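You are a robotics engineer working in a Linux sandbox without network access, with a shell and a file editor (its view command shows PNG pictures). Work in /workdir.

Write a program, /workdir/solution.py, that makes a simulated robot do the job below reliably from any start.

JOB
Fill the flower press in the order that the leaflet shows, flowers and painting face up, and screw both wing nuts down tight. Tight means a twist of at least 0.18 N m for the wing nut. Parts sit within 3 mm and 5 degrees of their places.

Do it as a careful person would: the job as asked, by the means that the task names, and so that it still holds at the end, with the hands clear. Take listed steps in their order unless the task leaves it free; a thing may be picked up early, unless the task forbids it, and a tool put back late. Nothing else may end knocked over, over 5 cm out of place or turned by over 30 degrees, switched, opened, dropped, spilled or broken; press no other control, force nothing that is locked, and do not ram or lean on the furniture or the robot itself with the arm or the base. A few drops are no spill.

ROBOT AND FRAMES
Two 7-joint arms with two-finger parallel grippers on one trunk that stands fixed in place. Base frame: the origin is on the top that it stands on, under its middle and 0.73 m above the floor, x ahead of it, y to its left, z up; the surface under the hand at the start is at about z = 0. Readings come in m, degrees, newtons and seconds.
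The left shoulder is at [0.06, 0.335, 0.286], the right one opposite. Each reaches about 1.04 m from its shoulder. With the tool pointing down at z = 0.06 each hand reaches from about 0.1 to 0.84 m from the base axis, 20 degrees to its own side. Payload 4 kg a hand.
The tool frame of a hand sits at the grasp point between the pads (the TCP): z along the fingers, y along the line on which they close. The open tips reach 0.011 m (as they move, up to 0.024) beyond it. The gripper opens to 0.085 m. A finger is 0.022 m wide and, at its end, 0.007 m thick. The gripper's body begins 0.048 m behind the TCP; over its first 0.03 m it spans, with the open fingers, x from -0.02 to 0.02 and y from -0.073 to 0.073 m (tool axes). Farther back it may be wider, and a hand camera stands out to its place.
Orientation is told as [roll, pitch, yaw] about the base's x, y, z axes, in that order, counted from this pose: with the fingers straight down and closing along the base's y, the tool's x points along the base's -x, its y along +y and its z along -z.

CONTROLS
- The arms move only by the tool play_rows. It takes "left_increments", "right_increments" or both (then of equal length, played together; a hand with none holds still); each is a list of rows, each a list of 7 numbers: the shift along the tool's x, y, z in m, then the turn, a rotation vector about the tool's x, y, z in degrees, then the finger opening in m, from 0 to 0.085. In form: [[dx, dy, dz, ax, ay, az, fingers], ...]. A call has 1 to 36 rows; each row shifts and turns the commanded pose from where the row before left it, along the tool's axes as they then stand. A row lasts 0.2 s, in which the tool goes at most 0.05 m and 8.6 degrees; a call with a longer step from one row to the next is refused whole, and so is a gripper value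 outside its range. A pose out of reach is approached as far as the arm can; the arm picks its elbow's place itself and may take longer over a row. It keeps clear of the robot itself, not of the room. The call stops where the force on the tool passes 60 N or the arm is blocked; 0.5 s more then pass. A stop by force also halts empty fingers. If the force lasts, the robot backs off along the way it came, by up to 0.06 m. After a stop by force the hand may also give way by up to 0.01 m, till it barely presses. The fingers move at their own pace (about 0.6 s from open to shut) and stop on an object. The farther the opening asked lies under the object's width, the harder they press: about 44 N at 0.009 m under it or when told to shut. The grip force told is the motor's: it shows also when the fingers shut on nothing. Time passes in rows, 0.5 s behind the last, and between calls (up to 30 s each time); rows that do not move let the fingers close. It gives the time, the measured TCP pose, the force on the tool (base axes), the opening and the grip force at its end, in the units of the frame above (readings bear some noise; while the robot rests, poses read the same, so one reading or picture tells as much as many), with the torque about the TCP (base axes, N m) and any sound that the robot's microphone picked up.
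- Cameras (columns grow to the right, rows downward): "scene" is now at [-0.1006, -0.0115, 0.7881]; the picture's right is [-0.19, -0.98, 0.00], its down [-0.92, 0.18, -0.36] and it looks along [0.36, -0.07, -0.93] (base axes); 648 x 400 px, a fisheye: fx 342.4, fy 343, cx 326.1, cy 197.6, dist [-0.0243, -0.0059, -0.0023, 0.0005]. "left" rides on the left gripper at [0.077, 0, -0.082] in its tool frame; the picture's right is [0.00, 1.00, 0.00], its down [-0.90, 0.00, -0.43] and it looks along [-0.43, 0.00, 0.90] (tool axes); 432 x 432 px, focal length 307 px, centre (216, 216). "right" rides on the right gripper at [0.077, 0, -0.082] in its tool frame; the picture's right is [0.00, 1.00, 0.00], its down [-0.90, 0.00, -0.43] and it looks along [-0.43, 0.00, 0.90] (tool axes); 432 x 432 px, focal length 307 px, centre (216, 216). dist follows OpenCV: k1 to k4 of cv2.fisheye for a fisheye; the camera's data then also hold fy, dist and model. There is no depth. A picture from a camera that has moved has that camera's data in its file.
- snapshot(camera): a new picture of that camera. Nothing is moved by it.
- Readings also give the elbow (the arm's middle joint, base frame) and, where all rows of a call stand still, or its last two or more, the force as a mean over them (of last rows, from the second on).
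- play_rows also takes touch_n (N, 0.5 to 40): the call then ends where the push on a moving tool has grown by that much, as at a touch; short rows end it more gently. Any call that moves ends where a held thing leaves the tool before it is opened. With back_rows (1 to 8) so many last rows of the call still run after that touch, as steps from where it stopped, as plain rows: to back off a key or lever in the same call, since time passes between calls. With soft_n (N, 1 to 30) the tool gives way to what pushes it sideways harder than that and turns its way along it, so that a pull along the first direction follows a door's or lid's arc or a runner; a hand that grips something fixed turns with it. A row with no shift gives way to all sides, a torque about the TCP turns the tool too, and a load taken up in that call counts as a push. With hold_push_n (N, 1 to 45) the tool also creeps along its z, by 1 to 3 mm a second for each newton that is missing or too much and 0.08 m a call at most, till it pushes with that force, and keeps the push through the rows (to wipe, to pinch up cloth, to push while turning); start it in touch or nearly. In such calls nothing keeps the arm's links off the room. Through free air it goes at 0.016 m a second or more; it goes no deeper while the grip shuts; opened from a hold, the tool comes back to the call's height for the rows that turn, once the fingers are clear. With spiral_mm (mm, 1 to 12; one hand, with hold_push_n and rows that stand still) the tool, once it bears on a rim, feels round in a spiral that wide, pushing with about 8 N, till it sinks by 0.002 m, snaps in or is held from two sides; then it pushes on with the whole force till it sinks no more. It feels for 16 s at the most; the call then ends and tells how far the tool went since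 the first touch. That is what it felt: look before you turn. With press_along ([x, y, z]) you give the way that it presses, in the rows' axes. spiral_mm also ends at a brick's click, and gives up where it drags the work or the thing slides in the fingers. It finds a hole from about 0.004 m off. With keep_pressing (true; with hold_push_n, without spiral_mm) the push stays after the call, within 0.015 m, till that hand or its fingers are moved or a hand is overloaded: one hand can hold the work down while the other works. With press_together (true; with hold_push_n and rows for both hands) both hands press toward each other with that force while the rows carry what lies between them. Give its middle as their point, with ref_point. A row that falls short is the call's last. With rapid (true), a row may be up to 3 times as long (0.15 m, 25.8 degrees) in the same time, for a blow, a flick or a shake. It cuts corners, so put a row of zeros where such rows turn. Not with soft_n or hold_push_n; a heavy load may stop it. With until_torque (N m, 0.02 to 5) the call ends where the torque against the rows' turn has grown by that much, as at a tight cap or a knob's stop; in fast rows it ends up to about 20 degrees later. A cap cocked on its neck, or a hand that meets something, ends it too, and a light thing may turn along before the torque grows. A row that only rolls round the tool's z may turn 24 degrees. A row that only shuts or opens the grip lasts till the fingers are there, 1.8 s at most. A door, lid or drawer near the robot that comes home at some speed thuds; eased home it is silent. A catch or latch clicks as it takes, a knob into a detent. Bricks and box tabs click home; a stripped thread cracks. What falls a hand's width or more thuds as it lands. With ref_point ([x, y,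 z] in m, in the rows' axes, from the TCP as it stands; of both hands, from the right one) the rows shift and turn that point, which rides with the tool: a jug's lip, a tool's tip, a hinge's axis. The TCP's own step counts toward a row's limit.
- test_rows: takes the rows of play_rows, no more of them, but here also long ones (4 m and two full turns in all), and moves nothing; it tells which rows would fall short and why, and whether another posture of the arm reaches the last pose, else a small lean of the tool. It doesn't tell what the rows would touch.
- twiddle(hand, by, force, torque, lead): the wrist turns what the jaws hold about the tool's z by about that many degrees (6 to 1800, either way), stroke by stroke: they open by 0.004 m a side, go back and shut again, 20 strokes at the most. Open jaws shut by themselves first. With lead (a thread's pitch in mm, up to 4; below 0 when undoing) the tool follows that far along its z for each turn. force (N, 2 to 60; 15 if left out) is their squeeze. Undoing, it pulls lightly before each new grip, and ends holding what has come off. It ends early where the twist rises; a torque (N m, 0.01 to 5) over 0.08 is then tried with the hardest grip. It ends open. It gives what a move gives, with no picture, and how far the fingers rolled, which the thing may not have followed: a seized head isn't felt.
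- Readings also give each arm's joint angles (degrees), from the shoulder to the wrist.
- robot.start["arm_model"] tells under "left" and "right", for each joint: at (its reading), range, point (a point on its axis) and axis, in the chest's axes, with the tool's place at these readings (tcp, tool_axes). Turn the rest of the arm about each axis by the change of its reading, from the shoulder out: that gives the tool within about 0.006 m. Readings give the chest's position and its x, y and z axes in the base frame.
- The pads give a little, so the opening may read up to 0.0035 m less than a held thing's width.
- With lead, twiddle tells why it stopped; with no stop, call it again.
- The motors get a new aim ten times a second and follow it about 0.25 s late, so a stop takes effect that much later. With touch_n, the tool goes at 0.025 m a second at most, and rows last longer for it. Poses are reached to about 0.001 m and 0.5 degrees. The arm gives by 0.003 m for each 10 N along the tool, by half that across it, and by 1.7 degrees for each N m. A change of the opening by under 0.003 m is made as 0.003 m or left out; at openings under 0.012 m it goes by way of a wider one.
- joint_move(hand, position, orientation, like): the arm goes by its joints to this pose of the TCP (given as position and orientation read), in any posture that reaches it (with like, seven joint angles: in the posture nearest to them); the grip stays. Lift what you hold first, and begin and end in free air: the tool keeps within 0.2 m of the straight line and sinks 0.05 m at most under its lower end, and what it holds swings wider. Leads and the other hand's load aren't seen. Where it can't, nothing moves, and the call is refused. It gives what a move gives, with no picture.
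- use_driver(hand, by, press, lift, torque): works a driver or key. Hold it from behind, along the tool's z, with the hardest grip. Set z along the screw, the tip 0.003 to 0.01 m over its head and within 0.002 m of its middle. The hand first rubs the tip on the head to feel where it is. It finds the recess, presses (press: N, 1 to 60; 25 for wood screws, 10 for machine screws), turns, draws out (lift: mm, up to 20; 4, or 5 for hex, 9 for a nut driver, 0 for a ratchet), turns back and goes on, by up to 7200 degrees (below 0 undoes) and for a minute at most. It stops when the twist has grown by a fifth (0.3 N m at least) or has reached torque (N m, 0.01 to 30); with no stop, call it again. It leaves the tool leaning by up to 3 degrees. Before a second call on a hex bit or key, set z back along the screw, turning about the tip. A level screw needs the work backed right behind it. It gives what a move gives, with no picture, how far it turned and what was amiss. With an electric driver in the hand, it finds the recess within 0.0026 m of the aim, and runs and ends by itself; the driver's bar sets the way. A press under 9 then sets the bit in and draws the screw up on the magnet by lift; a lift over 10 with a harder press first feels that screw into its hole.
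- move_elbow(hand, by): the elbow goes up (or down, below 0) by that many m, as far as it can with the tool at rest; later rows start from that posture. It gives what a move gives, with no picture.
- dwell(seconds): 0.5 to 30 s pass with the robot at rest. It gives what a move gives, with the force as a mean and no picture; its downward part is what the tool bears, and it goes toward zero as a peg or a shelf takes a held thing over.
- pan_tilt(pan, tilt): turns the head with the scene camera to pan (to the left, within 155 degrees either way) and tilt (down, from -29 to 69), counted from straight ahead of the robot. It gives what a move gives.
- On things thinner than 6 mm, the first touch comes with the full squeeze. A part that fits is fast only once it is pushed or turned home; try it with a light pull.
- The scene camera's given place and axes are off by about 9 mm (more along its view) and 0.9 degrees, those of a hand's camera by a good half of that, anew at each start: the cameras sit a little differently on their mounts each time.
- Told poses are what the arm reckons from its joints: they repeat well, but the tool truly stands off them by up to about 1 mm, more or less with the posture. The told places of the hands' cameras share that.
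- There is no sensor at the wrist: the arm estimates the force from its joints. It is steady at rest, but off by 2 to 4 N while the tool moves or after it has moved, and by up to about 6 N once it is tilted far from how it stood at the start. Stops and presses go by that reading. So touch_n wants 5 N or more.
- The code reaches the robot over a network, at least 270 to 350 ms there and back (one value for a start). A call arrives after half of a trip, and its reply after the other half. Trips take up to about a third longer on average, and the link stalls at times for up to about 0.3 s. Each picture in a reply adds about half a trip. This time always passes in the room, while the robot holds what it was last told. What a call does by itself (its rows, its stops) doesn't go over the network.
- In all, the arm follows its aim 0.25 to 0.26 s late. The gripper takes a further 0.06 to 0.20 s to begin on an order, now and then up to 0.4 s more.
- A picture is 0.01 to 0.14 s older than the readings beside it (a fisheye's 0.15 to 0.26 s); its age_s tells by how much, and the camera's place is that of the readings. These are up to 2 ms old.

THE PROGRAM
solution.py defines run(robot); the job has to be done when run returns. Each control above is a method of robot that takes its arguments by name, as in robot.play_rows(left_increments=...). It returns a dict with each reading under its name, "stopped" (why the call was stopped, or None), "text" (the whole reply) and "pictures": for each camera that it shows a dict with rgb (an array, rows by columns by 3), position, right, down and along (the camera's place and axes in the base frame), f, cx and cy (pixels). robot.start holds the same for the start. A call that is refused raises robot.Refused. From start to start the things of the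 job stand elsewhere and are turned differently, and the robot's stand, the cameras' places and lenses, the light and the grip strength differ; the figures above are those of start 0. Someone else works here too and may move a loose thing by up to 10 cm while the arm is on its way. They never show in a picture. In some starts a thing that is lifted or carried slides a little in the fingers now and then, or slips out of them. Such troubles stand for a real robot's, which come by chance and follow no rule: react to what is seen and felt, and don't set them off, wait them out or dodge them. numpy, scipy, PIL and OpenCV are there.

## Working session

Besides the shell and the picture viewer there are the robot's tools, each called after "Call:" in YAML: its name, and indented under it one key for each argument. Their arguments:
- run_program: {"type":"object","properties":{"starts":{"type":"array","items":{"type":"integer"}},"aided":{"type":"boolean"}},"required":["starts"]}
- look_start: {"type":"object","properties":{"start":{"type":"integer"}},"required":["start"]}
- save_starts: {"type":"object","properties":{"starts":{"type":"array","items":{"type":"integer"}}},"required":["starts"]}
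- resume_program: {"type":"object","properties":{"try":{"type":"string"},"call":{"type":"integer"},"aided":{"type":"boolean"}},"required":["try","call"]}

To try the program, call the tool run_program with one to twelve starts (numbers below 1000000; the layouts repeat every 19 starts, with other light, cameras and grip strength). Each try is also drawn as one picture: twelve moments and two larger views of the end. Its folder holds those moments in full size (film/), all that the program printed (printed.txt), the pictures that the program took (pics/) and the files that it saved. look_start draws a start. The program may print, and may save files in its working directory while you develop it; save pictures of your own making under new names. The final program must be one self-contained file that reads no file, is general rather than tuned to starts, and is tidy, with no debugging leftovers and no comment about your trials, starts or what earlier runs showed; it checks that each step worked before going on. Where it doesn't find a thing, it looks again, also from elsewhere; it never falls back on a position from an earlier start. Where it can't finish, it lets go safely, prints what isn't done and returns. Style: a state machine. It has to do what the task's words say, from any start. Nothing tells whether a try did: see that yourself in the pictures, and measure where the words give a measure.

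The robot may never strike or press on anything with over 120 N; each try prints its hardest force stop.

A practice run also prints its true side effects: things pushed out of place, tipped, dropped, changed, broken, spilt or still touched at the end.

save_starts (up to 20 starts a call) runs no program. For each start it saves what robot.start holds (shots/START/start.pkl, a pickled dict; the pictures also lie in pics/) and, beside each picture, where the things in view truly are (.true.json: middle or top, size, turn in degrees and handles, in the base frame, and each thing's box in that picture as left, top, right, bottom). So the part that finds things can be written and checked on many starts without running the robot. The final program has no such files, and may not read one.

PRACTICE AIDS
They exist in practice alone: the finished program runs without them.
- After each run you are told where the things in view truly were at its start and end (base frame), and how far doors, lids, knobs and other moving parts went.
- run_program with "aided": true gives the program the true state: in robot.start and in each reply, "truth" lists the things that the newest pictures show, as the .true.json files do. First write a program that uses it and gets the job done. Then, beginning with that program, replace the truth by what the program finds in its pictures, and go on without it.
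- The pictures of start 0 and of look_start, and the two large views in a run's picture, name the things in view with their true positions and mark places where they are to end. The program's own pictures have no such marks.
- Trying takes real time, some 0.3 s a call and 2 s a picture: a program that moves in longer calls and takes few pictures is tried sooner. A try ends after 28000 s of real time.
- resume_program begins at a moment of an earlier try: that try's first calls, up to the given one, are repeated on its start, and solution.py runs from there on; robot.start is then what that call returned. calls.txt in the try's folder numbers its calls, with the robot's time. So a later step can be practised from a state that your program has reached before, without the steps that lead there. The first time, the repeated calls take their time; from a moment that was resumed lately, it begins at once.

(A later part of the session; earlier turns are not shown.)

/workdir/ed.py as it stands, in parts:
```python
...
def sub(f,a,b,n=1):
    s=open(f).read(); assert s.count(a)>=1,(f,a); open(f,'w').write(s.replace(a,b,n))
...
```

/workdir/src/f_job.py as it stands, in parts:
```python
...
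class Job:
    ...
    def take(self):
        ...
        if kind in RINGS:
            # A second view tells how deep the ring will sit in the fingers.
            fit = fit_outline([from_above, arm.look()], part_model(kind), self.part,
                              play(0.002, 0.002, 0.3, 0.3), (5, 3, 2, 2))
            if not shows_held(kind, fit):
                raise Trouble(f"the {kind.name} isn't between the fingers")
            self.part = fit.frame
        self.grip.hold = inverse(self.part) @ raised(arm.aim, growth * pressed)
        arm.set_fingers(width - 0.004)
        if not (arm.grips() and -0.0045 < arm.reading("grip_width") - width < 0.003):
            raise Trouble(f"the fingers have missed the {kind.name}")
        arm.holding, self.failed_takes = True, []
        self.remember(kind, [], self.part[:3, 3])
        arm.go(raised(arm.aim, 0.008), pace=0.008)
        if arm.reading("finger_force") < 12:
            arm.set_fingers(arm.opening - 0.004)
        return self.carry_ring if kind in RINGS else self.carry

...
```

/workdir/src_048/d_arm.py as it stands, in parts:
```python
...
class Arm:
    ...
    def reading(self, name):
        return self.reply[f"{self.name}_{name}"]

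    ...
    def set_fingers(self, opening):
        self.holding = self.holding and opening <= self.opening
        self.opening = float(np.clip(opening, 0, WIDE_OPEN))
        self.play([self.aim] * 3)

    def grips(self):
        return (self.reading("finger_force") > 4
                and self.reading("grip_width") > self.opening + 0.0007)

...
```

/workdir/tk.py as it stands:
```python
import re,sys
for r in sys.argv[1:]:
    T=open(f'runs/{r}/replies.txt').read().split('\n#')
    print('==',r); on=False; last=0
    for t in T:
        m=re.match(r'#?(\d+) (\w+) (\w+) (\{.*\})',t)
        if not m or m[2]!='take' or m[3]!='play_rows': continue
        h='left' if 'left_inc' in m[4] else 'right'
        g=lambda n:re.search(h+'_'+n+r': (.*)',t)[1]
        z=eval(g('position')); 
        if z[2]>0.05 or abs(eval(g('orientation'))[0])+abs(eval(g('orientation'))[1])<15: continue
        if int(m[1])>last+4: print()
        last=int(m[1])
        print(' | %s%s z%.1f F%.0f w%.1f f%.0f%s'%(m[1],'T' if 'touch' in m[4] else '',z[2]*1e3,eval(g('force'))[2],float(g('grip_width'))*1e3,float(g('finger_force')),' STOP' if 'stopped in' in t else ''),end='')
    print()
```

Call:
run_program:
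  starts: [1,3,6,8,12,16]
  aided: true

```text
start 1: the program ran to its end; ended at 238 s after 114 calls; force stops 0; side effects: none; picture: runs/052_start1/film.png
truly, at the start (base frame, m): flower press base middle [0.209, 0.277, 0.034], turned -157.0 degrees; daisy blotter middle [0.259, 0.472, 0.018], turned 15.0 degrees; corrugated pad middle [0.241, 0.071, 0.018], turned -18.0 degrees; fern blotter middle [0.219, 0.627, 0.018], turned 15.0 degrees; corrugated pad middle [0.216, -0.005, 0.018], turned -18.0 degrees; pansy blotter middle [0.279, 0.395, 0.018], turned 15.0 degrees; corrugated pad middle [0.192, -0.081, 0.018], turned -18.0 degrees; poppy blotter middle [0.239, 0.55, 0.018], turned 15.0 degrees; corrugated pad middle [0.168, -0.157, 0.018], turned -18.0 degrees; painted top board middle [0.425, 0.205, 0.006], turned 98.0 degrees; steel washer middle [0.451, 0.398, 0.022], turned 88.0 degrees; steel washer middle [0.44, -0.032, 0.022], turned 67.0 degrees; wing nut middle [0.454, 0.458, 0.03], turned 88.0 degrees; wing nut middle [0.417, -0.088, 0.03], turned 67.0 degrees; peg block middle [0.428, -0.06, 0.013], turned -113.0 degrees; drying rest middle [0.204, -0.043, 0.008], turned -108.0 degrees
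truly, at the end (base frame, m): flower press base middle [0.209, 0.277, 0.034], turned -157.0 degrees; daisy blotter middle [0.259, 0.472, 0.018], turned 15.0 degrees; corrugated pad middle [0.241, 0.071, 0.018], turned -18.0 degrees; fern blotter middle [0.219, 0.627, 0.018], turned 15.0 degrees; corrugated pad middle [0.216, -0.005, 0.018], turned -18.0 degrees; pansy blotter middle [0.279, 0.395, 0.018], turned 15.0 degrees; corrugated pad middle [0.192, -0.081, 0.018], turned -18.0 degrees; poppy blotter middle [0.239, 0.55, 0.018], turned 15.0 degrees; corrugated pad middle [0.168, -0.157, 0.018], turned -18.0 degrees; painted top board middle [0.21, 0.278, 0.022], turned 23.0 degrees; picture card middle [0.348, -0.6, 0.055], turned -90.0 degrees; picture card middle [0.398, -0.6, 0.055], turned -90.0 degrees; picture card middle [0.348, -0.52, 0.055], turned -90.0 degrees; picture card middle [0.398, -0.52, 0.055], turned -90.0 degrees; card rack middle [0.373, -0.56, 0.015], turned -90.0 degrees; spindle knob middle [0.263, -0.54, 0.012], turned 90.0 degrees
carry_ring: the bolt can't be looked at
carry_ring: the bolt can't be looked at
carry_ring: the bolt can't be looked at
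carry_ring: the bolt can't be looked at
carry_ring: the bolt can't be looked at
carry_ring: the bolt can't be looked at
carry_ring: the bolt can't be looked at
Not done: washer, washer, wing nut, wing nut

start 3: the program ran to its end; ended at 465 s after 277 calls; force stops 0; side effects: none; picture: runs/052_start3/film.png
truly, at the start (base frame, m): flower press base middle [0.2, 0.195, 0.034], turned 128.0 degrees; daisy blotter middle [0.266, 0.425, 0.018], turned -7.0 degrees; corrugated pad middle [0.268, -0.032, 0.018], turned -15.0 degrees; fern blotter middle [0.284, 0.584, 0.018], turned -7.0 degrees; corrugated pad middle [0.247, -0.11, 0.018], turned -15.0 degrees; pansy blotter middle [0.256, 0.345, 0.018], turned -7.0 degrees; corrugated pad middle [0.226, -0.187, 0.018], turned -15.0 degrees; poppy blotter middle [0.275, 0.504, 0.018], turned -7.0 degrees; corrugated pad middle [0.206, -0.264, 0.018], turned -15.0 degrees; painted top board middle [0.382, 0.15, 0.006], turned -47.0 degrees; steel washer middle [0.424, 0.371, 0.022], turned 100.0 degrees; steel washer middle [0.422, -0.027, 0.022], turned 106.0 degrees; wing nut middle [0.413, 0.43, 0.03], turned 100.0 degrees; wing nut middle [0.439, -0.084, 0.03], turned 106.0 degrees; peg block middle [0.431, -0.056, 0.013], turned -74.0 degrees; peg block middle [0.418, 0.4, 0.013], turned -80.0 degrees
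truly, at the end (base frame, m): flower press base middle [0.2, 0.195, 0.034], turned 128.0 degrees; daisy blotter middle [0.266, 0.425, 0.018], turned -7.0 degrees; corrugated pad middle [0.268, -0.032, 0.018], turned -15.0 degrees; fern blotter middle [0.284, 0.584, 0.018], turned -7.0 degrees; corrugated pad middle [0.247, -0.11, 0.018], turned -15.0 degrees; pansy blotter middle [0.26, 0.346, 0.018], turned -5.0 degrees; corrugated pad middle [0.226, -0.187, 0.018], turned -15.0 degrees; poppy blotter middle [0.275, 0.504, 0.018], turned -7.0 degrees; corrugated pad middle [0.206, -0.264, 0.018], turned -15.0 degrees; painted top board middle [0.199, 0.195, 0.022], turned -52.0 degrees; steel washer middle [0.166, 0.291, 0.001], turned -50.0 degrees; steel washer middle [0.161, 0.244, 0.028], turned 46.0 degrees; picture card middle [0.348, -0.65, 0.055], turned -90.0 degrees; picture card middle [0.298, -0.65, 0.055], turned -90.0 degrees; picture card middle [0.348, -0.57, 0.055], turned -90.0 degrees; picture card middle [0.298, -0.57, 0.055], turned -90.0 degrees
carry_ring: the part has slipped out of the fingers
carry_ring: the part has slipped out of the fingers
take: the fingers have missed the washer
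carry_ring: the part has slipped out of the fingers
take: the fingers have missed the washer
carry_ring: the part has slipped out of the fingers
take: the fingers have missed the washer
take: the fingers have missed the washer
Not done: washer, wing nut, wing nut

start 6: the program ran to its end; ended at 413 s after 209 calls; force stops 0; side effects: none; picture: runs/052_start6/film.png
truly, at the start (base frame, m): flower press base middle [0.228, -0.224, 0.034], turned -15.0 degrees; daisy blotter middle [0.19, 0.049, 0.018], turned 0.0 degrees; corrugated pad middle [0.303, -0.345, 0.018], turned 4.0 degrees; fern blotter middle [0.189, 0.209, 0.018], turned 0.0 degrees; corrugated pad middle [0.309, -0.425, 0.018], turned 4.0 degrees; pansy blotter middle [0.19, -0.031, 0.018], turned 0.0 degrees; corrugated pad middle [0.314, -0.505, 0.018], turned 4.0 degrees; poppy blotter middle [0.189, 0.129, 0.018], turned 0.0 degrees; corrugated pad middle [0.32, -0.584, 0.018], turned 4.0 degrees; painted top board middle [0.412, -0.105, 0.006], turned 139.0 degrees; steel washer middle [0.47, 0.009, 0.022], turned 89.0 degrees; steel washer middle [0.464, -0.303, 0.022], turned 95.0 degrees; wing nut middle [0.471, 0.069, 0.03], turned 89.0 degrees; wing nut middle [0.469, -0.363, 0.03], turned 95.0 degrees; peg block middle [0.47, 0.039, 0.013], turned -91.0 degrees; peg block middle [0.466, -0.333, 0.013], turned -85.0 degrees
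truly, at the end (base frame, m): flower press base middle [0.228, -0.224, 0.034], turned -15.0 degrees; daisy blotter middle [0.19, 0.049, 0.018], turned 0.0 degrees; corrugated pad middle [0.303, -0.345, 0.018], turned 4.0 degrees; fern blotter middle [0.189, 0.209, 0.018], turned 0.0 degrees; corrugated pad middle [0.309, -0.425, 0.018], turned 4.0 degrees; pansy blotter middle [0.19, -0.031, 0.018], turned 0.0 degrees; corrugated pad middle [0.314, -0.505, 0.018], turned 4.0 degrees; poppy blotter middle [0.189, 0.129, 0.018], turned 0.0 degrees; corrugated pad middle [0.32, -0.584, 0.018], turned 4.0 degrees; painted top board middle [0.228, -0.224, 0.022], turned 164.0 degrees; steel washer middle [0.359, -0.276, 0.001], turned 164.0 degrees; wing nut middle [0.469, -0.363, 0.03], turned 95.0 degrees; teal painting smock middle [0.499, 0.683, 0.024], its own corners (two of the hem, then the upper outer ends) [[0.512, 0.779, 0.005], [0.587, 0.597, 0.003], [0.523, 0.64, 0.008], [0.444, 0.678, 0.003]], the middle of its top edge [0.564, 0.707, 0.001], 20% lying open; rim ring middle [0.363, -0.775, 0.007], turned -90.0 degrees; drying rest middle [0.312, -0.465, 0.008], turned -86.0 degrees; picture card middle [0.348, -0.92, 0.055], turned -90.0 degrees
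take: the fingers have missed the washer
carry_ring: the part has slipped out of the fingers
take: the fingers have missed the washer
take: the fingers have missed the washer
take: the part has slipped out of the fingers
take: the part has slipped out of the fingers
take: the fingers have missed the washer
Not done: washer, washer, wing nut, wing nut

start 8: the program ran to its end; ended at 424 s after 232 calls; force stops 0; side effects: none; picture: runs/052_start8/film.png
truly, at the start (base frame, m): flower press base middle [0.279, -0.013, 0.034], turned 10.0 degrees; daisy blotter middle [0.27, 0.2, 0.018], turned 5.0 degrees; corrugated pad middle [0.32, -0.254, 0.018], turned -3.0 degrees; fern blotter middle [0.256, 0.359, 0.018], turned 5.0 degrees; corrugated pad middle [0.316, -0.334, 0.018], turned -3.0 degrees; pansy blotter middle [0.277, 0.12, 0.018], turned 5.0 degrees; corrugated pad middle [0.311, -0.414, 0.018], turned -3.0 degrees; poppy blotter middle [0.263, 0.28, 0.018], turned 5.0 degrees; corrugated pad middle [0.306, -0.494, 0.018], turned -3.0 degrees; painted top board middle [0.435, -0.064, 0.006], turned 97.0 degrees; steel washer middle [0.435, 0.166, 0.022], turned 109.0 degrees; steel washer middle [0.481, -0.262, 0.022], turned 72.0 degrees; wing nut middle [0.416, 0.223, 0.03], turned 109.0 degrees; wing nut middle [0.463, -0.319, 0.03], turned 72.0 degrees; peg block middle [0.426, 0.194, 0.013], turned -71.0 degrees; peg block middle [0.472, -0.291, 0.013], turned -108.0 degrees
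truly, at the end (base frame, m): flower press base middle [0.279, -0.013, 0.034], turned 10.0 degrees; daisy blotter middle [0.27, 0.2, 0.018], turned 5.0 degrees; corrugated pad middle [0.314, -0.225, 0.014], turned -21.0 degrees; fern blotter middle [0.256, 0.359, 0.018], turned 5.0 degrees; corrugated pad middle [0.315, -0.334, 0.018], turned -3.0 degrees; pansy blotter middle [0.277, 0.12, 0.018], turned 5.0 degrees; corrugated pad middle [0.311, -0.414, 0.018], turned -3.0 degrees; poppy blotter middle [0.263, 0.28, 0.018], turned 5.0 degrees; corrugated pad middle [0.306, -0.494, 0.018], turned -3.0 degrees; painted top board middle [0.278, -0.012, 0.022], turned 10.0 degrees; steel washer middle [0.34, -0.002, 0.028], turned 44.0 degrees; wing nut middle [0.382, 0.206, 0.009], turned -128.0 degrees; wing nut middle [0.321, -0.068, 0.007], turned -70.0 degrees; peg block middle [0.42, 0.191, 0.013], turned -71.0 degrees; leaflet middle [0.596, 0.022, 0.133], turned -88.0 degrees; rim ring middle [0.363, -0.675, 0.007], turned -90.0 degrees
carry_ring: the part has slipped out of the fingers
carry_ring: the part has slipped out of the fingers
The press is filled and both wing nuts are tight.

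start 12: the program ran to its end; ended at 1786 s after 842 calls; force stops 0; side effects: none; picture: runs/052_start12/film.png
truly, at the start (base frame, m): flower press base middle [0.241, -0.015, 0.034], turned 17.0 degrees; daisy blotter middle [0.245, 0.186, 0.018], turned 0.0 degrees; corrugated pad middle [0.315, -0.179, 0.018], turned 1.0 degrees; fern blotter middle [0.244, 0.346, 0.018], turned 0.0 degrees; corrugated pad middle [0.317, -0.259, 0.018], turned 1.0 degrees; pansy blotter middle [0.245, 0.106, 0.018], turned 0.0 degrees; corrugated pad middle [0.318, -0.339, 0.018], turned 1.0 degrees; poppy blotter middle [0.244, 0.266, 0.018], turned 0.0 degrees; corrugated pad middle [0.32, -0.419, 0.018], turned 1.0 degrees; painted top board middle [0.434, -0.058, 0.006], turned 163.0 degrees; steel washer middle [0.374, 0.148, 0.022], turned 80.0 degrees; steel washer middle [0.454, -0.292, 0.022], turned 116.0 degrees; wing nut middle [0.385, 0.207, 0.03], turned 80.0 degrees; wing nut middle [0.48, -0.346, 0.03], turned 116.0 degrees; leaflet middle [0.638, -0.096, 0.133], turned -89.0 degrees; peg block middle [0.379, 0.178, 0.013], turned -100.0 degrees
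truly, at the end (base frame, m): flower press base middle [0.241, -0.015, 0.034], turned 17.0 degrees; daisy blotter middle [0.245, 0.186, 0.018], turned 0.0 degrees; corrugated pad middle [0.323, -0.176, 0.018], turned 0.0 degrees; fern blotter middle [0.244, 0.346, 0.018], turned 0.0 degrees; corrugated pad middle [0.321, -0.256, 0.018], turned -5.0 degrees; pansy blotter middle [0.245, 0.106, 0.018], turned 0.0 degrees; corrugated pad middle [0.321, -0.337, 0.018], turned 0.0 degrees; poppy blotter middle [0.244, 0.266, 0.018], turned 0.0 degrees; corrugated pad middle [0.321, -0.417, 0.018], turned 0.0 degrees; painted top board middle [0.241, -0.015, 0.022], turned 17.0 degrees; rim ring middle [0.363, -0.675, 0.007], turned -90.0 degrees; picture card middle [0.348, -0.82, 0.055], turned -90.0 degrees; picture card middle [0.398, -0.82, 0.055], turned -90.0 degrees; teal painting smock middle [0.499, 0.783, 0.024], its own corners (two of the hem, then the upper outer ends) [[0.512, 0.879, 0.005], [0.587, 0.697, 0.003], [0.523, 0.74, 0.008], [0.444, 0.777, 0.003]], the middle of its top edge [0.565, 0.807, 0.001], 20% lying open; spindle knob middle [0.263, -0.84, 0.012], turned 90.0 degrees; picture card middle [0.348, -0.9, 0.055], turned -90.0 degrees
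carry_ring: the part has slipped out of the fingers
take: a finger has met something beside the washer
take: the part has slipped out of the fingers
find_part: the washer isn't found
find_part: the washer isn't found
find_part: the washer isn't found
find_part: the washer isn't found
find_part: the washer isn't found
find_part: the washer isn't found
find_part: the washer isn't found
Not done: washer, wing nut, wing nut

start 16: the program ran to its end; ended at 350 s after 184 calls; force stops 0; side effects: none; picture: runs/052_start16/film.png
truly, at the start (base frame, m): flower press base middle [0.211, 0.244, 0.034], turned -157.0 degrees; daisy blotter middle [0.234, 0.438, 0.018], turned 3.0 degrees; corrugated pad middle [0.145, -0.016, 0.018], turned 25.0 degrees; fern blotter middle [0.224, 0.597, 0.018], turned 3.0 degrees; corrugated pad middle [0.179, -0.089, 0.018], turned 25.0 degrees; pansy blotter middle [0.238, 0.358, 0.018], turned 3.0 degrees; corrugated pad middle [0.213, -0.161, 0.018], turned 25.0 degrees; poppy blotter middle [0.229, 0.518, 0.018], turned 3.0 degrees; corrugated pad middle [0.247, -0.234, 0.018], turned 25.0 degrees; painted top board middle [0.401, 0.162, 0.006], turned 104.0 degrees; steel washer middle [0.4, 0.405, 0.022], turned 52.0 degrees; steel washer middle [0.467, 0.007, 0.022], turned 68.0 degrees; wing nut middle [0.437, 0.452, 0.03], turned 52.0 degrees; wing nut middle [0.445, -0.048, 0.03], turned 68.0 degrees; peg block middle [0.456, -0.02, 0.013], turned -112.0 degrees; peg block middle [0.418, 0.428, 0.013], turned -128.0 degrees
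truly, at the end (base frame, m): flower press base middle [0.211, 0.23, 0.034], turned -165.0 degrees; daisy blotter middle [0.234, 0.438, 0.018], turned 3.0 degrees; corrugated pad middle [0.145, -0.016, 0.018], turned 25.0 degrees; fern blotter middle [0.224, 0.597, 0.018], turned 3.0 degrees; corrugated pad middle [0.179, -0.089, 0.018], turned 25.0 degrees; pansy blotter middle [0.238, 0.358, 0.018], turned 3.0 degrees; corrugated pad middle [0.213, -0.161, 0.018], turned 25.0 degrees; poppy blotter middle [0.229, 0.518, 0.018], turned 3.0 degrees; corrugated pad middle [0.247, -0.234, 0.018], turned 25.0 degrees; painted top board middle [0.21, 0.229, 0.022], turned 15.0 degrees; steel washer middle [0.399, 0.405, 0.022], turned 79.0 degrees; picture card middle [0.348, -0.65, 0.055], turned -90.0 degrees; picture card middle [0.348, -0.57, 0.055], turned -90.0 degrees; picture card middle [0.398, -0.65, 0.055], turned -90.0 degrees; picture card middle [0.398, -0.57, 0.055], turned -90.0 degrees; card rack middle [0.373, -0.61, 0.015], turned -90.0 degrees
carry_ring: the part has slipped out of the fingers
take: the part has slipped out of the fingers
take: the fingers have missed the washer
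plan: no arm can take the washer to the press
plan: no arm can take the washer to the press
plan: no arm can take the washer to the press
carry_ring: the press isn't where it was
Not done: washer, washer, wing nut, wing nut
```

```bash
cd /workdir; for s in 1 3 6 8 12 16; do echo "== $s"; grep -A200 -m1 DROP runs/052_start$s/notes.txt | grep "DROP\|!!! [^c]\|LANDED\|plan\|thread\| take" | cut -c1-170 | head -48; done
```

```text
== 1
== 3
DROP washer at [323.3  67.3 105. ] y-48.1 s0.0
195 c89 plan [27:27] washer [322.3  67.6   4.2] y-0.0 s0.0 right pitch 32 cost 2.5
214 c100 take [29:30] w 0.0213 f 17.2 hold [ 3.2 -0.6 24.5] y-179.9 s32.0
226 c111 thread [34:35] hold [ 4.2 -0.3 24.1] y-179.8 s32.6 bore24/0.88 rim23/1.00
243 c121 plan [37:37] washer [424.  370.8  23. ] y-0.0 s0.0 left pitch 8 cost 0.7
256 c128 take [38:39] w 0.0213 f 18.8 hold [-0.5  0.3 13.9] y-150.4 s8.1
DROP washer at [363.6 256.7 105. ] y-30.0 s0.0
276 c144 plan [42:42] washer [363.3 257.1   4.4] y-0.0 s0.0 left pitch 32 cost 2.3
!!! take: Trouble('the fingers have missed the washer')
292 c154 take [44:45] w 0.0192 f 0.0 hold [ 4.8  2.1 23.4] y-149.9 s31.9
303 c163 plan [47:47] washer [403.6 183.4   2.5] y-0.0 s0.0 left pitch 32 cost 2.3
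320 c174 take [49:50] w 0.0206 f 19.1 hold [ 3.6  0.2 23.1] y-179.9 s32.2
337 c188 plan [53:53] washer [393.8 315.    1.7] y-0.0 s0.0 left pitch 32 cost 2.3
!!! take: Trouble('the fingers have missed the washer')
353 c198 take [55:56] w 0.0189 f 0.0 hold [ 3.5  2.1 23.4] y-149.9 s32.3
371 c210 plan [59:59] washer [393.4 314.3   2.2] y-0.0 s0.0 left pitch 32 cost 2.3
389 c221 take [61:62] w 0.0213 f 16.8 hold [ 1.8  3.  23.8] y-120.2 s32.0
406 c235 plan [65:65] washer [182.5 310.    2.4] y0.0 s0.0 left pitch 40 cost 2.9
!!! take: Trouble('the fingers have missed the washer')
424 c246 take [67:68] w 0.0178 f 2.0 hold [ 3.2  5.6 22.3] y-119.8 s40.1
437 c255 plan [70:70] washer [176.8 299.8   1.1] y-0.0 s0.0 left pitch 40 cost 7.0
!!! take: Trouble('the fingers have missed the washer')
456 c266 take [72:73] w 0.0088 f 0.6 hold [ 3.7  5.1 22.4] y-120.3 s40.2
== 6
DROP washer at [ 364.9 -276.9  105. ] y88.2 s0.0
243 c105 plan [30:30] washer [ 364.7 -277.8    3.8] y-0.0 s0.0 right pitch 32 cost 2.3
!!! take: Trouble('the fingers have missed the washer')
264 c115 take [32:33] w 0.0216 f 3.7 hold [-0.1 -3.9 23.2] y89.8 s31.9
276 c124 plan [35:35] washer [ 363.9 -277.9    4.7] y-0.0 s0.0 right pitch 32 cost 2.3
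!!! take: Trouble('the fingers have missed the washer')
293 c134 take [37:38] w 0.0191 f 0.0 hold [ 1.9 -3.2 22.5] y120.1 s31.9
305 c143 plan [40:40] washer [ 361.9 -277.     5.1] y-0.0 s0.0 right pitch 32 cost 2.3
!!! take: Lost('the part has slipped out of the fingers')
324 c154 take [42:43] w 0.0216 f 3.8 hold [ 3.8 -1.3 23.5] y150.3 s32.1
339 c166 plan [46:46] washer [ 361.2 -276.4    4.5] y-0.0 s0.0 right pitch 32 cost 2.3
!!! take: Lost('the part has slipped out of the fingers')
362 c177 take [48:49] w 0.0189 f 0.2 hold [ 0.8 -4.  23.8] y90.2 s31.9
378 c189 plan [52:52] washer [ 360.2 -276.     4.5] y-0.0 s0.0 right pitch 32 cost 2.3
!!! take: Trouble('the fingers have missed the washer')
399 c199 take [54:55] w 0.0216 f 3.3 hold [ 0.4 -4.6 23.7] y90.0 s32.0
== 8
DROP washer at [ 395.4 -214.4  105. ] y19.1 s0.0
218 c97 plan [29:29] washer [ 397.2 -215.5    2.2] y-0.0 s0.0 right pitch 32 cost 2.4
243 c109 take [31:32] w 0.0211 f 18.0 hold [ 4.9 -0.4 24.3] y179.7 s32.2
254 c118 thread [35:36] hold [ 6.8 -0.1 24. ] y179.7 s32.7 bore24/1.00 rim24/0.96
271 c128 plan [38:38] washer [435.1 165.8  23. ] y-0.0 s0.0 left pitch 8 cost 0.7
284 c135 take [39:40] w 0.0211 f 17.8 hold [ 0.9  0.  12.7] y179.7 s7.8
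DROP washer at [431.3 131.9 105. ] y-4.9 s0.0
306 c151 plan [43:43] washer [428.8 143.1  15.7] y-0.0 s0.0 left pitch 32 cost 2.4
326 c162 take [45:46] w 0.0211 f 17.2 hold [-1.8  3.  23. ] y-60.0 s32.1
346 c179 thread [53:54] hold [-1.7  4.1 23.5] y-59.9 s30.8 bore24/0.96 rim23/1.00
364 c189 plan [56:56] wing nut [ 462.8 -320.8   29. ] y-18.0 s0.0 right pitch 8 cost 0.9
376 c196 take [57:58] w 0.0326 f 18.0 hold [ 3.6 -0.9 13.2] y-180.0 s8.0
DROP wing nut at [299.2 -24.8 105. ] y40.5 s0.0
LANDED [([0.321, -0.068, 0.007], -70.0, 90, [-0.005, 0.018])]
400 c212 plan [60:60] wing nut [409.7 220.1  29. ] y18.0 s0.0 left pitch 8 cost 0.7
413 c219 take [61:62] w 0.0326 f 18.5 hold [ 3.8  0.2 13.7] y-179.9 s7.9
DROP wing nut at [411.7 156.5 105. ] y5.5 s0.0
LANDED [([0.382, 0.206, 0.009], -128.0, 96, [-0.005, 0.023]), ([0.321, -0.068, 0.007], -70.0, 90, [-0.005, 0.018])]
== 12
DROP washer at [ 367. -237.  105.] y11.7 s0.0
222 c98 plan [30:30] washer [ 366.6 -221.7   11.1] y0.0 s0.0 right pitch 32 cost 2.4
!!! take: Trouble('a finger has met something beside the washer')
240 c105 take [32:32] w 0.0367 f 0.0 hold [ 3.8  0.  24. ] y180.0 s32.0
261 c120 plan [36:36] washer [ 366.5 -222.3    8.7] y0.0 s0.0 right pitch 32 cost 2.4
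!!! take: Lost('the part has slipped out of the fingers')
281 c131 take [38:39] w 0.0231 f 3.4 hold [ 0.6 -4.2 23.2] y90.2 s32.0
338 c157 plan [46:46] washer [373.8 148.3  23. ] y-0.0 s0.0 left pitch 8 cost 0.7
351 c164 take [47:48] w 0.0224 f 17.6 hold [ 0.2  0.7 13.8] y-180.0 s8.3
363 c173 thread [51:52] hold [ 0.2  0.1 13.7] y179.9 s8.7 bore24/0.79 rim26/0.96
!!! find_part: Trouble("the washer isn't found")
!!! find_part: Trouble("the washer isn't found")
!!! find_part: Trouble("the washer isn't found")
!!! find_part: Trouble("the washer isn't found")
!!! find_part: Trouble("the washer isn't found")
!!! find_part: Trouble("the washer isn't found")
!!! find_part: Trouble("the washer isn't found")
== 16
DROP washer at [278.9 330.8 105. ] y-37.4 s0.0
203 c88 plan [26:26] washer [290.5 301.9   2.2] y-0.0 s0.0 left pitch 40 cost 5.4
!!! take: Lost('the part has slipped out of the fingers')
221 c99 take [28:29] w 0.0197 f 0.1 hold [ 5.4  3.  21.5] y-150.0 s40.5
237 c111 plan [32:32] washer [289.5 299.1   1.9] y-0.0 s0.0 left pitch 40 cost 5.3
!!! take: Trouble('the fingers have missed the washer')
255 c121 take [34:35] w 0.0192 f 0.1 hold [ 5.8  3.1 22.1] y-150.3 s40.0
!!! plan: Trouble('no arm can take the washer to the press')
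268 c129 plan [37:37] washer [283.8 294.6   2.8] y-0.0 s0.0 left pitch 40 cost 5.3
!!! plan: Trouble('no arm can take the washer to the press')
281 c137 plan [39:39] washer [283.9 294.7   3. ] y0.5 s7.4 left pitch 40 cost 5.3
!!! plan: Trouble('no arm can take the washer to the press')
295 c145 plan [41:41] washer [283.8 294.7   2.3] y0.4 s5.0 left pitch 40 cost 5.3
307 c154 plan [43:43] washer [283.9 295.    3.6] y-0.0 s0.0 left pitch 40 cost 5.6
328 c166 take [45:46] w 0.0213 f 17.8 hold [ 3.7  6.1 21.8] y-120.1 s40.3
```

```bash
cd /workdir && python3 tk.py 052_start{3,6,8,12,16}; grep "take\|!!!" runs/052_start6/notes.txt | head -8 | cut -c1-150; sed -n 1,40p runs/052_start1/notes.txt | tail -22 | cut -c1-150
```

```text
== 052_start3

 | 95 z47.5 F2 w37.1 f0 | 96T z25.4 F3 w37.1 f0 | 97 z25.4 F3 w37.1 f0 | 99 z26.7 F4 w21.3 f18 | 100 z31.7 F-0 w21.3 f17
 | 150 z48.1 F2 w37.1 f0 | 151T z25.6 F3 w36.7 f0 | 152 z25.3 F5 w37.1 f1 | 154 z26.3 F4 w19.2 f0
 | 169 z46.9 F2 w37.4 f0 | 170T z25.3 F4 w37.4 f0 | 171 z25.2 F6 w37.4 f0 | 173 z26.3 F6 w21.3 f20 | 174 z32.4 F1 w20.6 f19
 | 194 z47.9 F2 w37.4 f0 | 195T z25.0 F5 w37.1 f0 | 196 z25.0 F4 w37.4 f0 | 198 z27.9 F0 w18.9 f0 STOP
 | 216 z46.5 F1 w37.4 f0 | 217T z25.0 F5 w37.4 f0 | 218 z25.0 F7 w37.4 f0 | 220 z26.2 F9 w21.3 f17 | 221 z31.5 F-1 w21.3 f17
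 | 241 z45.8 F3 w37.1 f0 | 242T z24.5 F3 w37.1 f0 STOP | 243 z25.5 F2 w37.1 f0 | 244 z24.6 F8 w37.1 f0 | 246 z25.6 F13 w17.8 f2
 | 261 z45.6 F3 w36.4 f0 | 262T z24.7 F3 w36.4 f0 STOP | 263 z26.3 F3 w36.4 f0 | 264 z24.4 F12 w36.7 f1 | 266 z25.5 F15 w8.8 f1
== 052_start6

 | 74T z38.8 F-1 w37.5 f0 | 76 z38.9 F-1 w21.2 f3
 | 86T z38.3 F1 w36.8 f0 | 88 z38.4 F1 w22.8 f19 | 89 z46.9 F1 w22.8 f20
 | 111 z47.4 F-2 w37.3 f0 | 112T z25.5 F-2 w37.3 f0 | 113 z25.5 F1 w37.3 f0 | 115 z26.5 F4 w21.6 f4
 | 130 z48.0 F-1 w36.8 f0 | 131T z25.7 F-0 w36.8 f0 | 132 z25.7 F-0 w36.8 f0 | 134 z28.7 F-2 w19.1 f0 STOP
 | 149 z47.4 F-0 w37.3 f0 | 150T z25.8 F1 w37.3 f0 | 151 z25.8 F1 w37.3 f0 | 153 z26.9 F6 w21.6 f4 | 154 z32.4 F-3 w21.6 f4
 | 172 z47.2 F-2 w36.8 f0 | 173T z25.6 F2 w36.8 f0 | 174 z25.6 F2 w36.8 f0 | 176 z26.7 F5 w21.6 f4 | 177 z32.3 F-1 w18.9 f0 STOP
 | 195 z47.2 F-1 w37.3 f0 | 196T z25.3 F1 w37.5 f0 | 197 z25.3 F2 w37.5 f0 | 199 z26.6 F6 w21.6 f3
== 052_start8

 | 103 z47.4 F2 w37.4 f0 | 104T z27.6 F7 w37.4 f0 | 105 z27.0 F15 w38.1 f2 | 107 z26.3 F13 w21.1 f18 | 108 z28.4 F2 w21.1 f18 | 109 z35.5 F2 w21.1 f18
 | 158T z37.5 F-1 w37.4 f0 | 159 z37.1 F1 w37.4 f0 | 161 z38.5 F2 w21.1 f18 | 162 z44.5 F-2 w21.1 f17
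== 052_start12

 | 105T z43.9 F-0 w36.7 f0 STOP
 | 127T z30.9 F3 w36.7 f0 | 128 z30.9 F3 w36.7 f0 | 130 z31.9 F8 w20.4 f26 | 131 z37.6 F2 w23.1 f3 STOP
== 052_start16

 | 69T z39.7 F2 w37.5 f0 | 71 z39.6 F2 w22.7 f18 | 72 z47.3 F-0 w22.7 f18
 | 94 z46.2 F1 w37.3 f0 | 95T z24.2 F6 w37.3 f0 | 96 z24.2 F6 w37.3 f0 | 98 z25.7 F9 w21.9 f18 | 99 z31.0 F0 w19.7 f0 STOP
 | 117 z46.2 F2 w37.5 f0 | 118T z24.6 F6 w37.5 f0 | 119 z24.6 F9 w37.5 f1 | 121 z25.5 F11 w19.2 f0
 | 160 z46.5 F3 w36.7 f0 | 161T z24.5 F2 w36.7 f0 STOP | 162 z26.1 F2 w36.5 f0 | 163 z24.3 F8 w36.7 f0 | 165 z25.4 F11 w21.3 f18 | 166 z30.2 F-0 w21.3 f18
152 c50 take [16:16] w 0.0559 f 19.4 hold [ 2.7  0.  11.1] y-180.0 s8.0
!!! take: Trouble('the fingers have missed the washer')
201 c76 take [23:24] w 0.0212 f 2.9 hold [-2.4  4.7 16.5] y-60.0 s27.9
219 c89 take [26:27] w 0.0228 f 19.5 hold [-4.6  2.5 14.9] y-30.3 s28.0
!!! take: Trouble('the fingers have missed the washer')
264 c115 take [32:33] w 0.0216 f 3.7 hold [-0.1 -3.9 23.2] y89.8 s31.9
!!! take: Trouble('the fingers have missed the washer')
293 c134 take [37:38] w 0.0191 f 0.0 hold [ 1.9 -3.2 22.5] y120.1 s31.9
!!! carry_ring: Trouble("the bolt can't be looked at")
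215 c97 carry_ring [26:26] [209.3 278.3  17.1] y23.1 s0.2 hold [ 0.5 -0.7 12.8] y-179.8 s0.2
217 c98 recover [26:26] 
217 c98 go_on [26:26] 
!!! carry_ring: Trouble("the bolt can't be looked at")
217 c99 carry_ring [26:26] [209.3 278.3  17.1] y23.1 s0.2 hold [ 0.5 -0.7 12.8] y-179.8 s0.2
218 c100 recover [26:26] 
218 c100 go_on [26:26] 
!!! carry_ring: Trouble("the bolt can't be looked at")
218 c101 carry_ring [26:26] [209.3 278.3  17.1] y23.1 s0.2 hold [ 0.5 -0.7 12.8] y-179.8 s0.2
220 c102 recover [26:26] 
220 c102 go_on [26:26] 
!!! carry_ring: Trouble("the bolt can't be looked at")
220 c103 carry_ring [26:26] [209.3 278.3  17.1] y23.1 s0.2 hold [ 0.5 -0.7 12.8] y-179.8 s0.2
221 c104 recover [26:26] 
221 c104 go_on [26:26] 
!!! carry_ring: Trouble("the bolt can't be looked at")
221 c105 carry_ring [26:26] [209.3 278.3  17.1] y23.1 s0.2 hold [ 0.5 -0.7 12.8] y-179.8 s0.2
223 c106 recover [26:26] 
223 c106 go_on [26:26] 
!!! carry_ring: Trouble("the bolt can't be looked at")
223 c107 carry_ring [26:26] [209.3 278.3  17.1] y23.1 s0.2 hold [ 0.5 -0.7 12.8] y-179.8 s0.2
```

```bash
cd /workdir && python3 - <<'E'
from ed import *
sub(J,'''        arm.set_fingers(width - 0.004)
        if not (arm.grips() and -0.0045''','''        arm.set_fingers(width - 0.004)
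        arm.firm_grip()
        if not (arm.grips() and -0.0045''')
sub(J,'''        if arm.reading("finger_force") < 12:
            arm.set_fingers(arm.opening - 0.004)
''','''        arm.firm_grip()
''')
sub(D,'''    def grips(self):
''','''    def firm_grip(self):
        """Shuts the fingers a little more if they hold something only lightly."""
        if self.reading("finger_force") < 12 and self.reading("grip_width") > self.opening + 0.001:
            self.set_fingers(self.opening - 0.004)

    def grips(self):
''')
E
./build.sh dev.py; sed -n '/def take/,/return self.carry_ring if/p' src/f_job.py
```

```text
    def take(self):
        arm, kind = self.grip.arm, self.kind
        width, from_above, fallen = kind.size[1], arm.view, has_fallen(kind, self.part)
        above = lambda height: self.part @ shift(z=height) @ self.grip.hold
        arm.go(at_height(above(0.02), arm.aim[2, 3]), above(0.02))
        # The fingertips reach farther as they shut. Beside a fallen part they first feel for the floor.
        growth = tip_reach(width) - tip_reach(arm.opening)
        if arm.feel(above(-growth - 0.002), pace=0.002) if fallen else arm.feel(above(0)):
            short = (arm.aim - above(0))[:3, 3] @ self.part[:3, 2] + growth
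            if short > (kind.size[2] + tips_below(kind, self.grip.hold) - 0.001 if kind in SHEETS else 0.002):
                raise Trouble(f"a finger has met something beside the {kind.name}")
            arm.hop(above(short + 0.0002))
        pressed = fallen and kind is WASHER
        if pressed:
            # Unless the fingertips bear on the floor, they ride up onto it.
            arm.play([arm.aim] + [above(-0.0035)] * 3)
        if kind in RINGS:
            # A second view tells how deep the ring will sit in the fingers.
            fit = fit_outline([from_above, arm.look()], part_model(kind), self.part,
                              play(0.002, 0.002, 0.3, 0.3), (5, 3, 2, 2))
            if not shows_held(kind, fit):
                raise Trouble(f"the {kind.name} isn't between the fingers")
            self.part = fit.frame
        self.grip.hold = inverse(self.part) @ raised(arm.aim, growth * pressed)
        arm.set_fingers(width - 0.004)
        arm.firm_grip()
        if not (arm.grips() and -0.0045 < arm.reading("grip_width") - width < 0.003):
            raise Trouble(f"the fingers have missed the {kind.name}")
        arm.holding, self.failed_takes = True, []
        self.remember(kind, [], self.part[:3, 3])
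        arm.go(raised(arm.aim, 0.008), pace=0.008)
        arm.firm_grip()
        return self.carry_ring if kind in RINGS else self.carry
```

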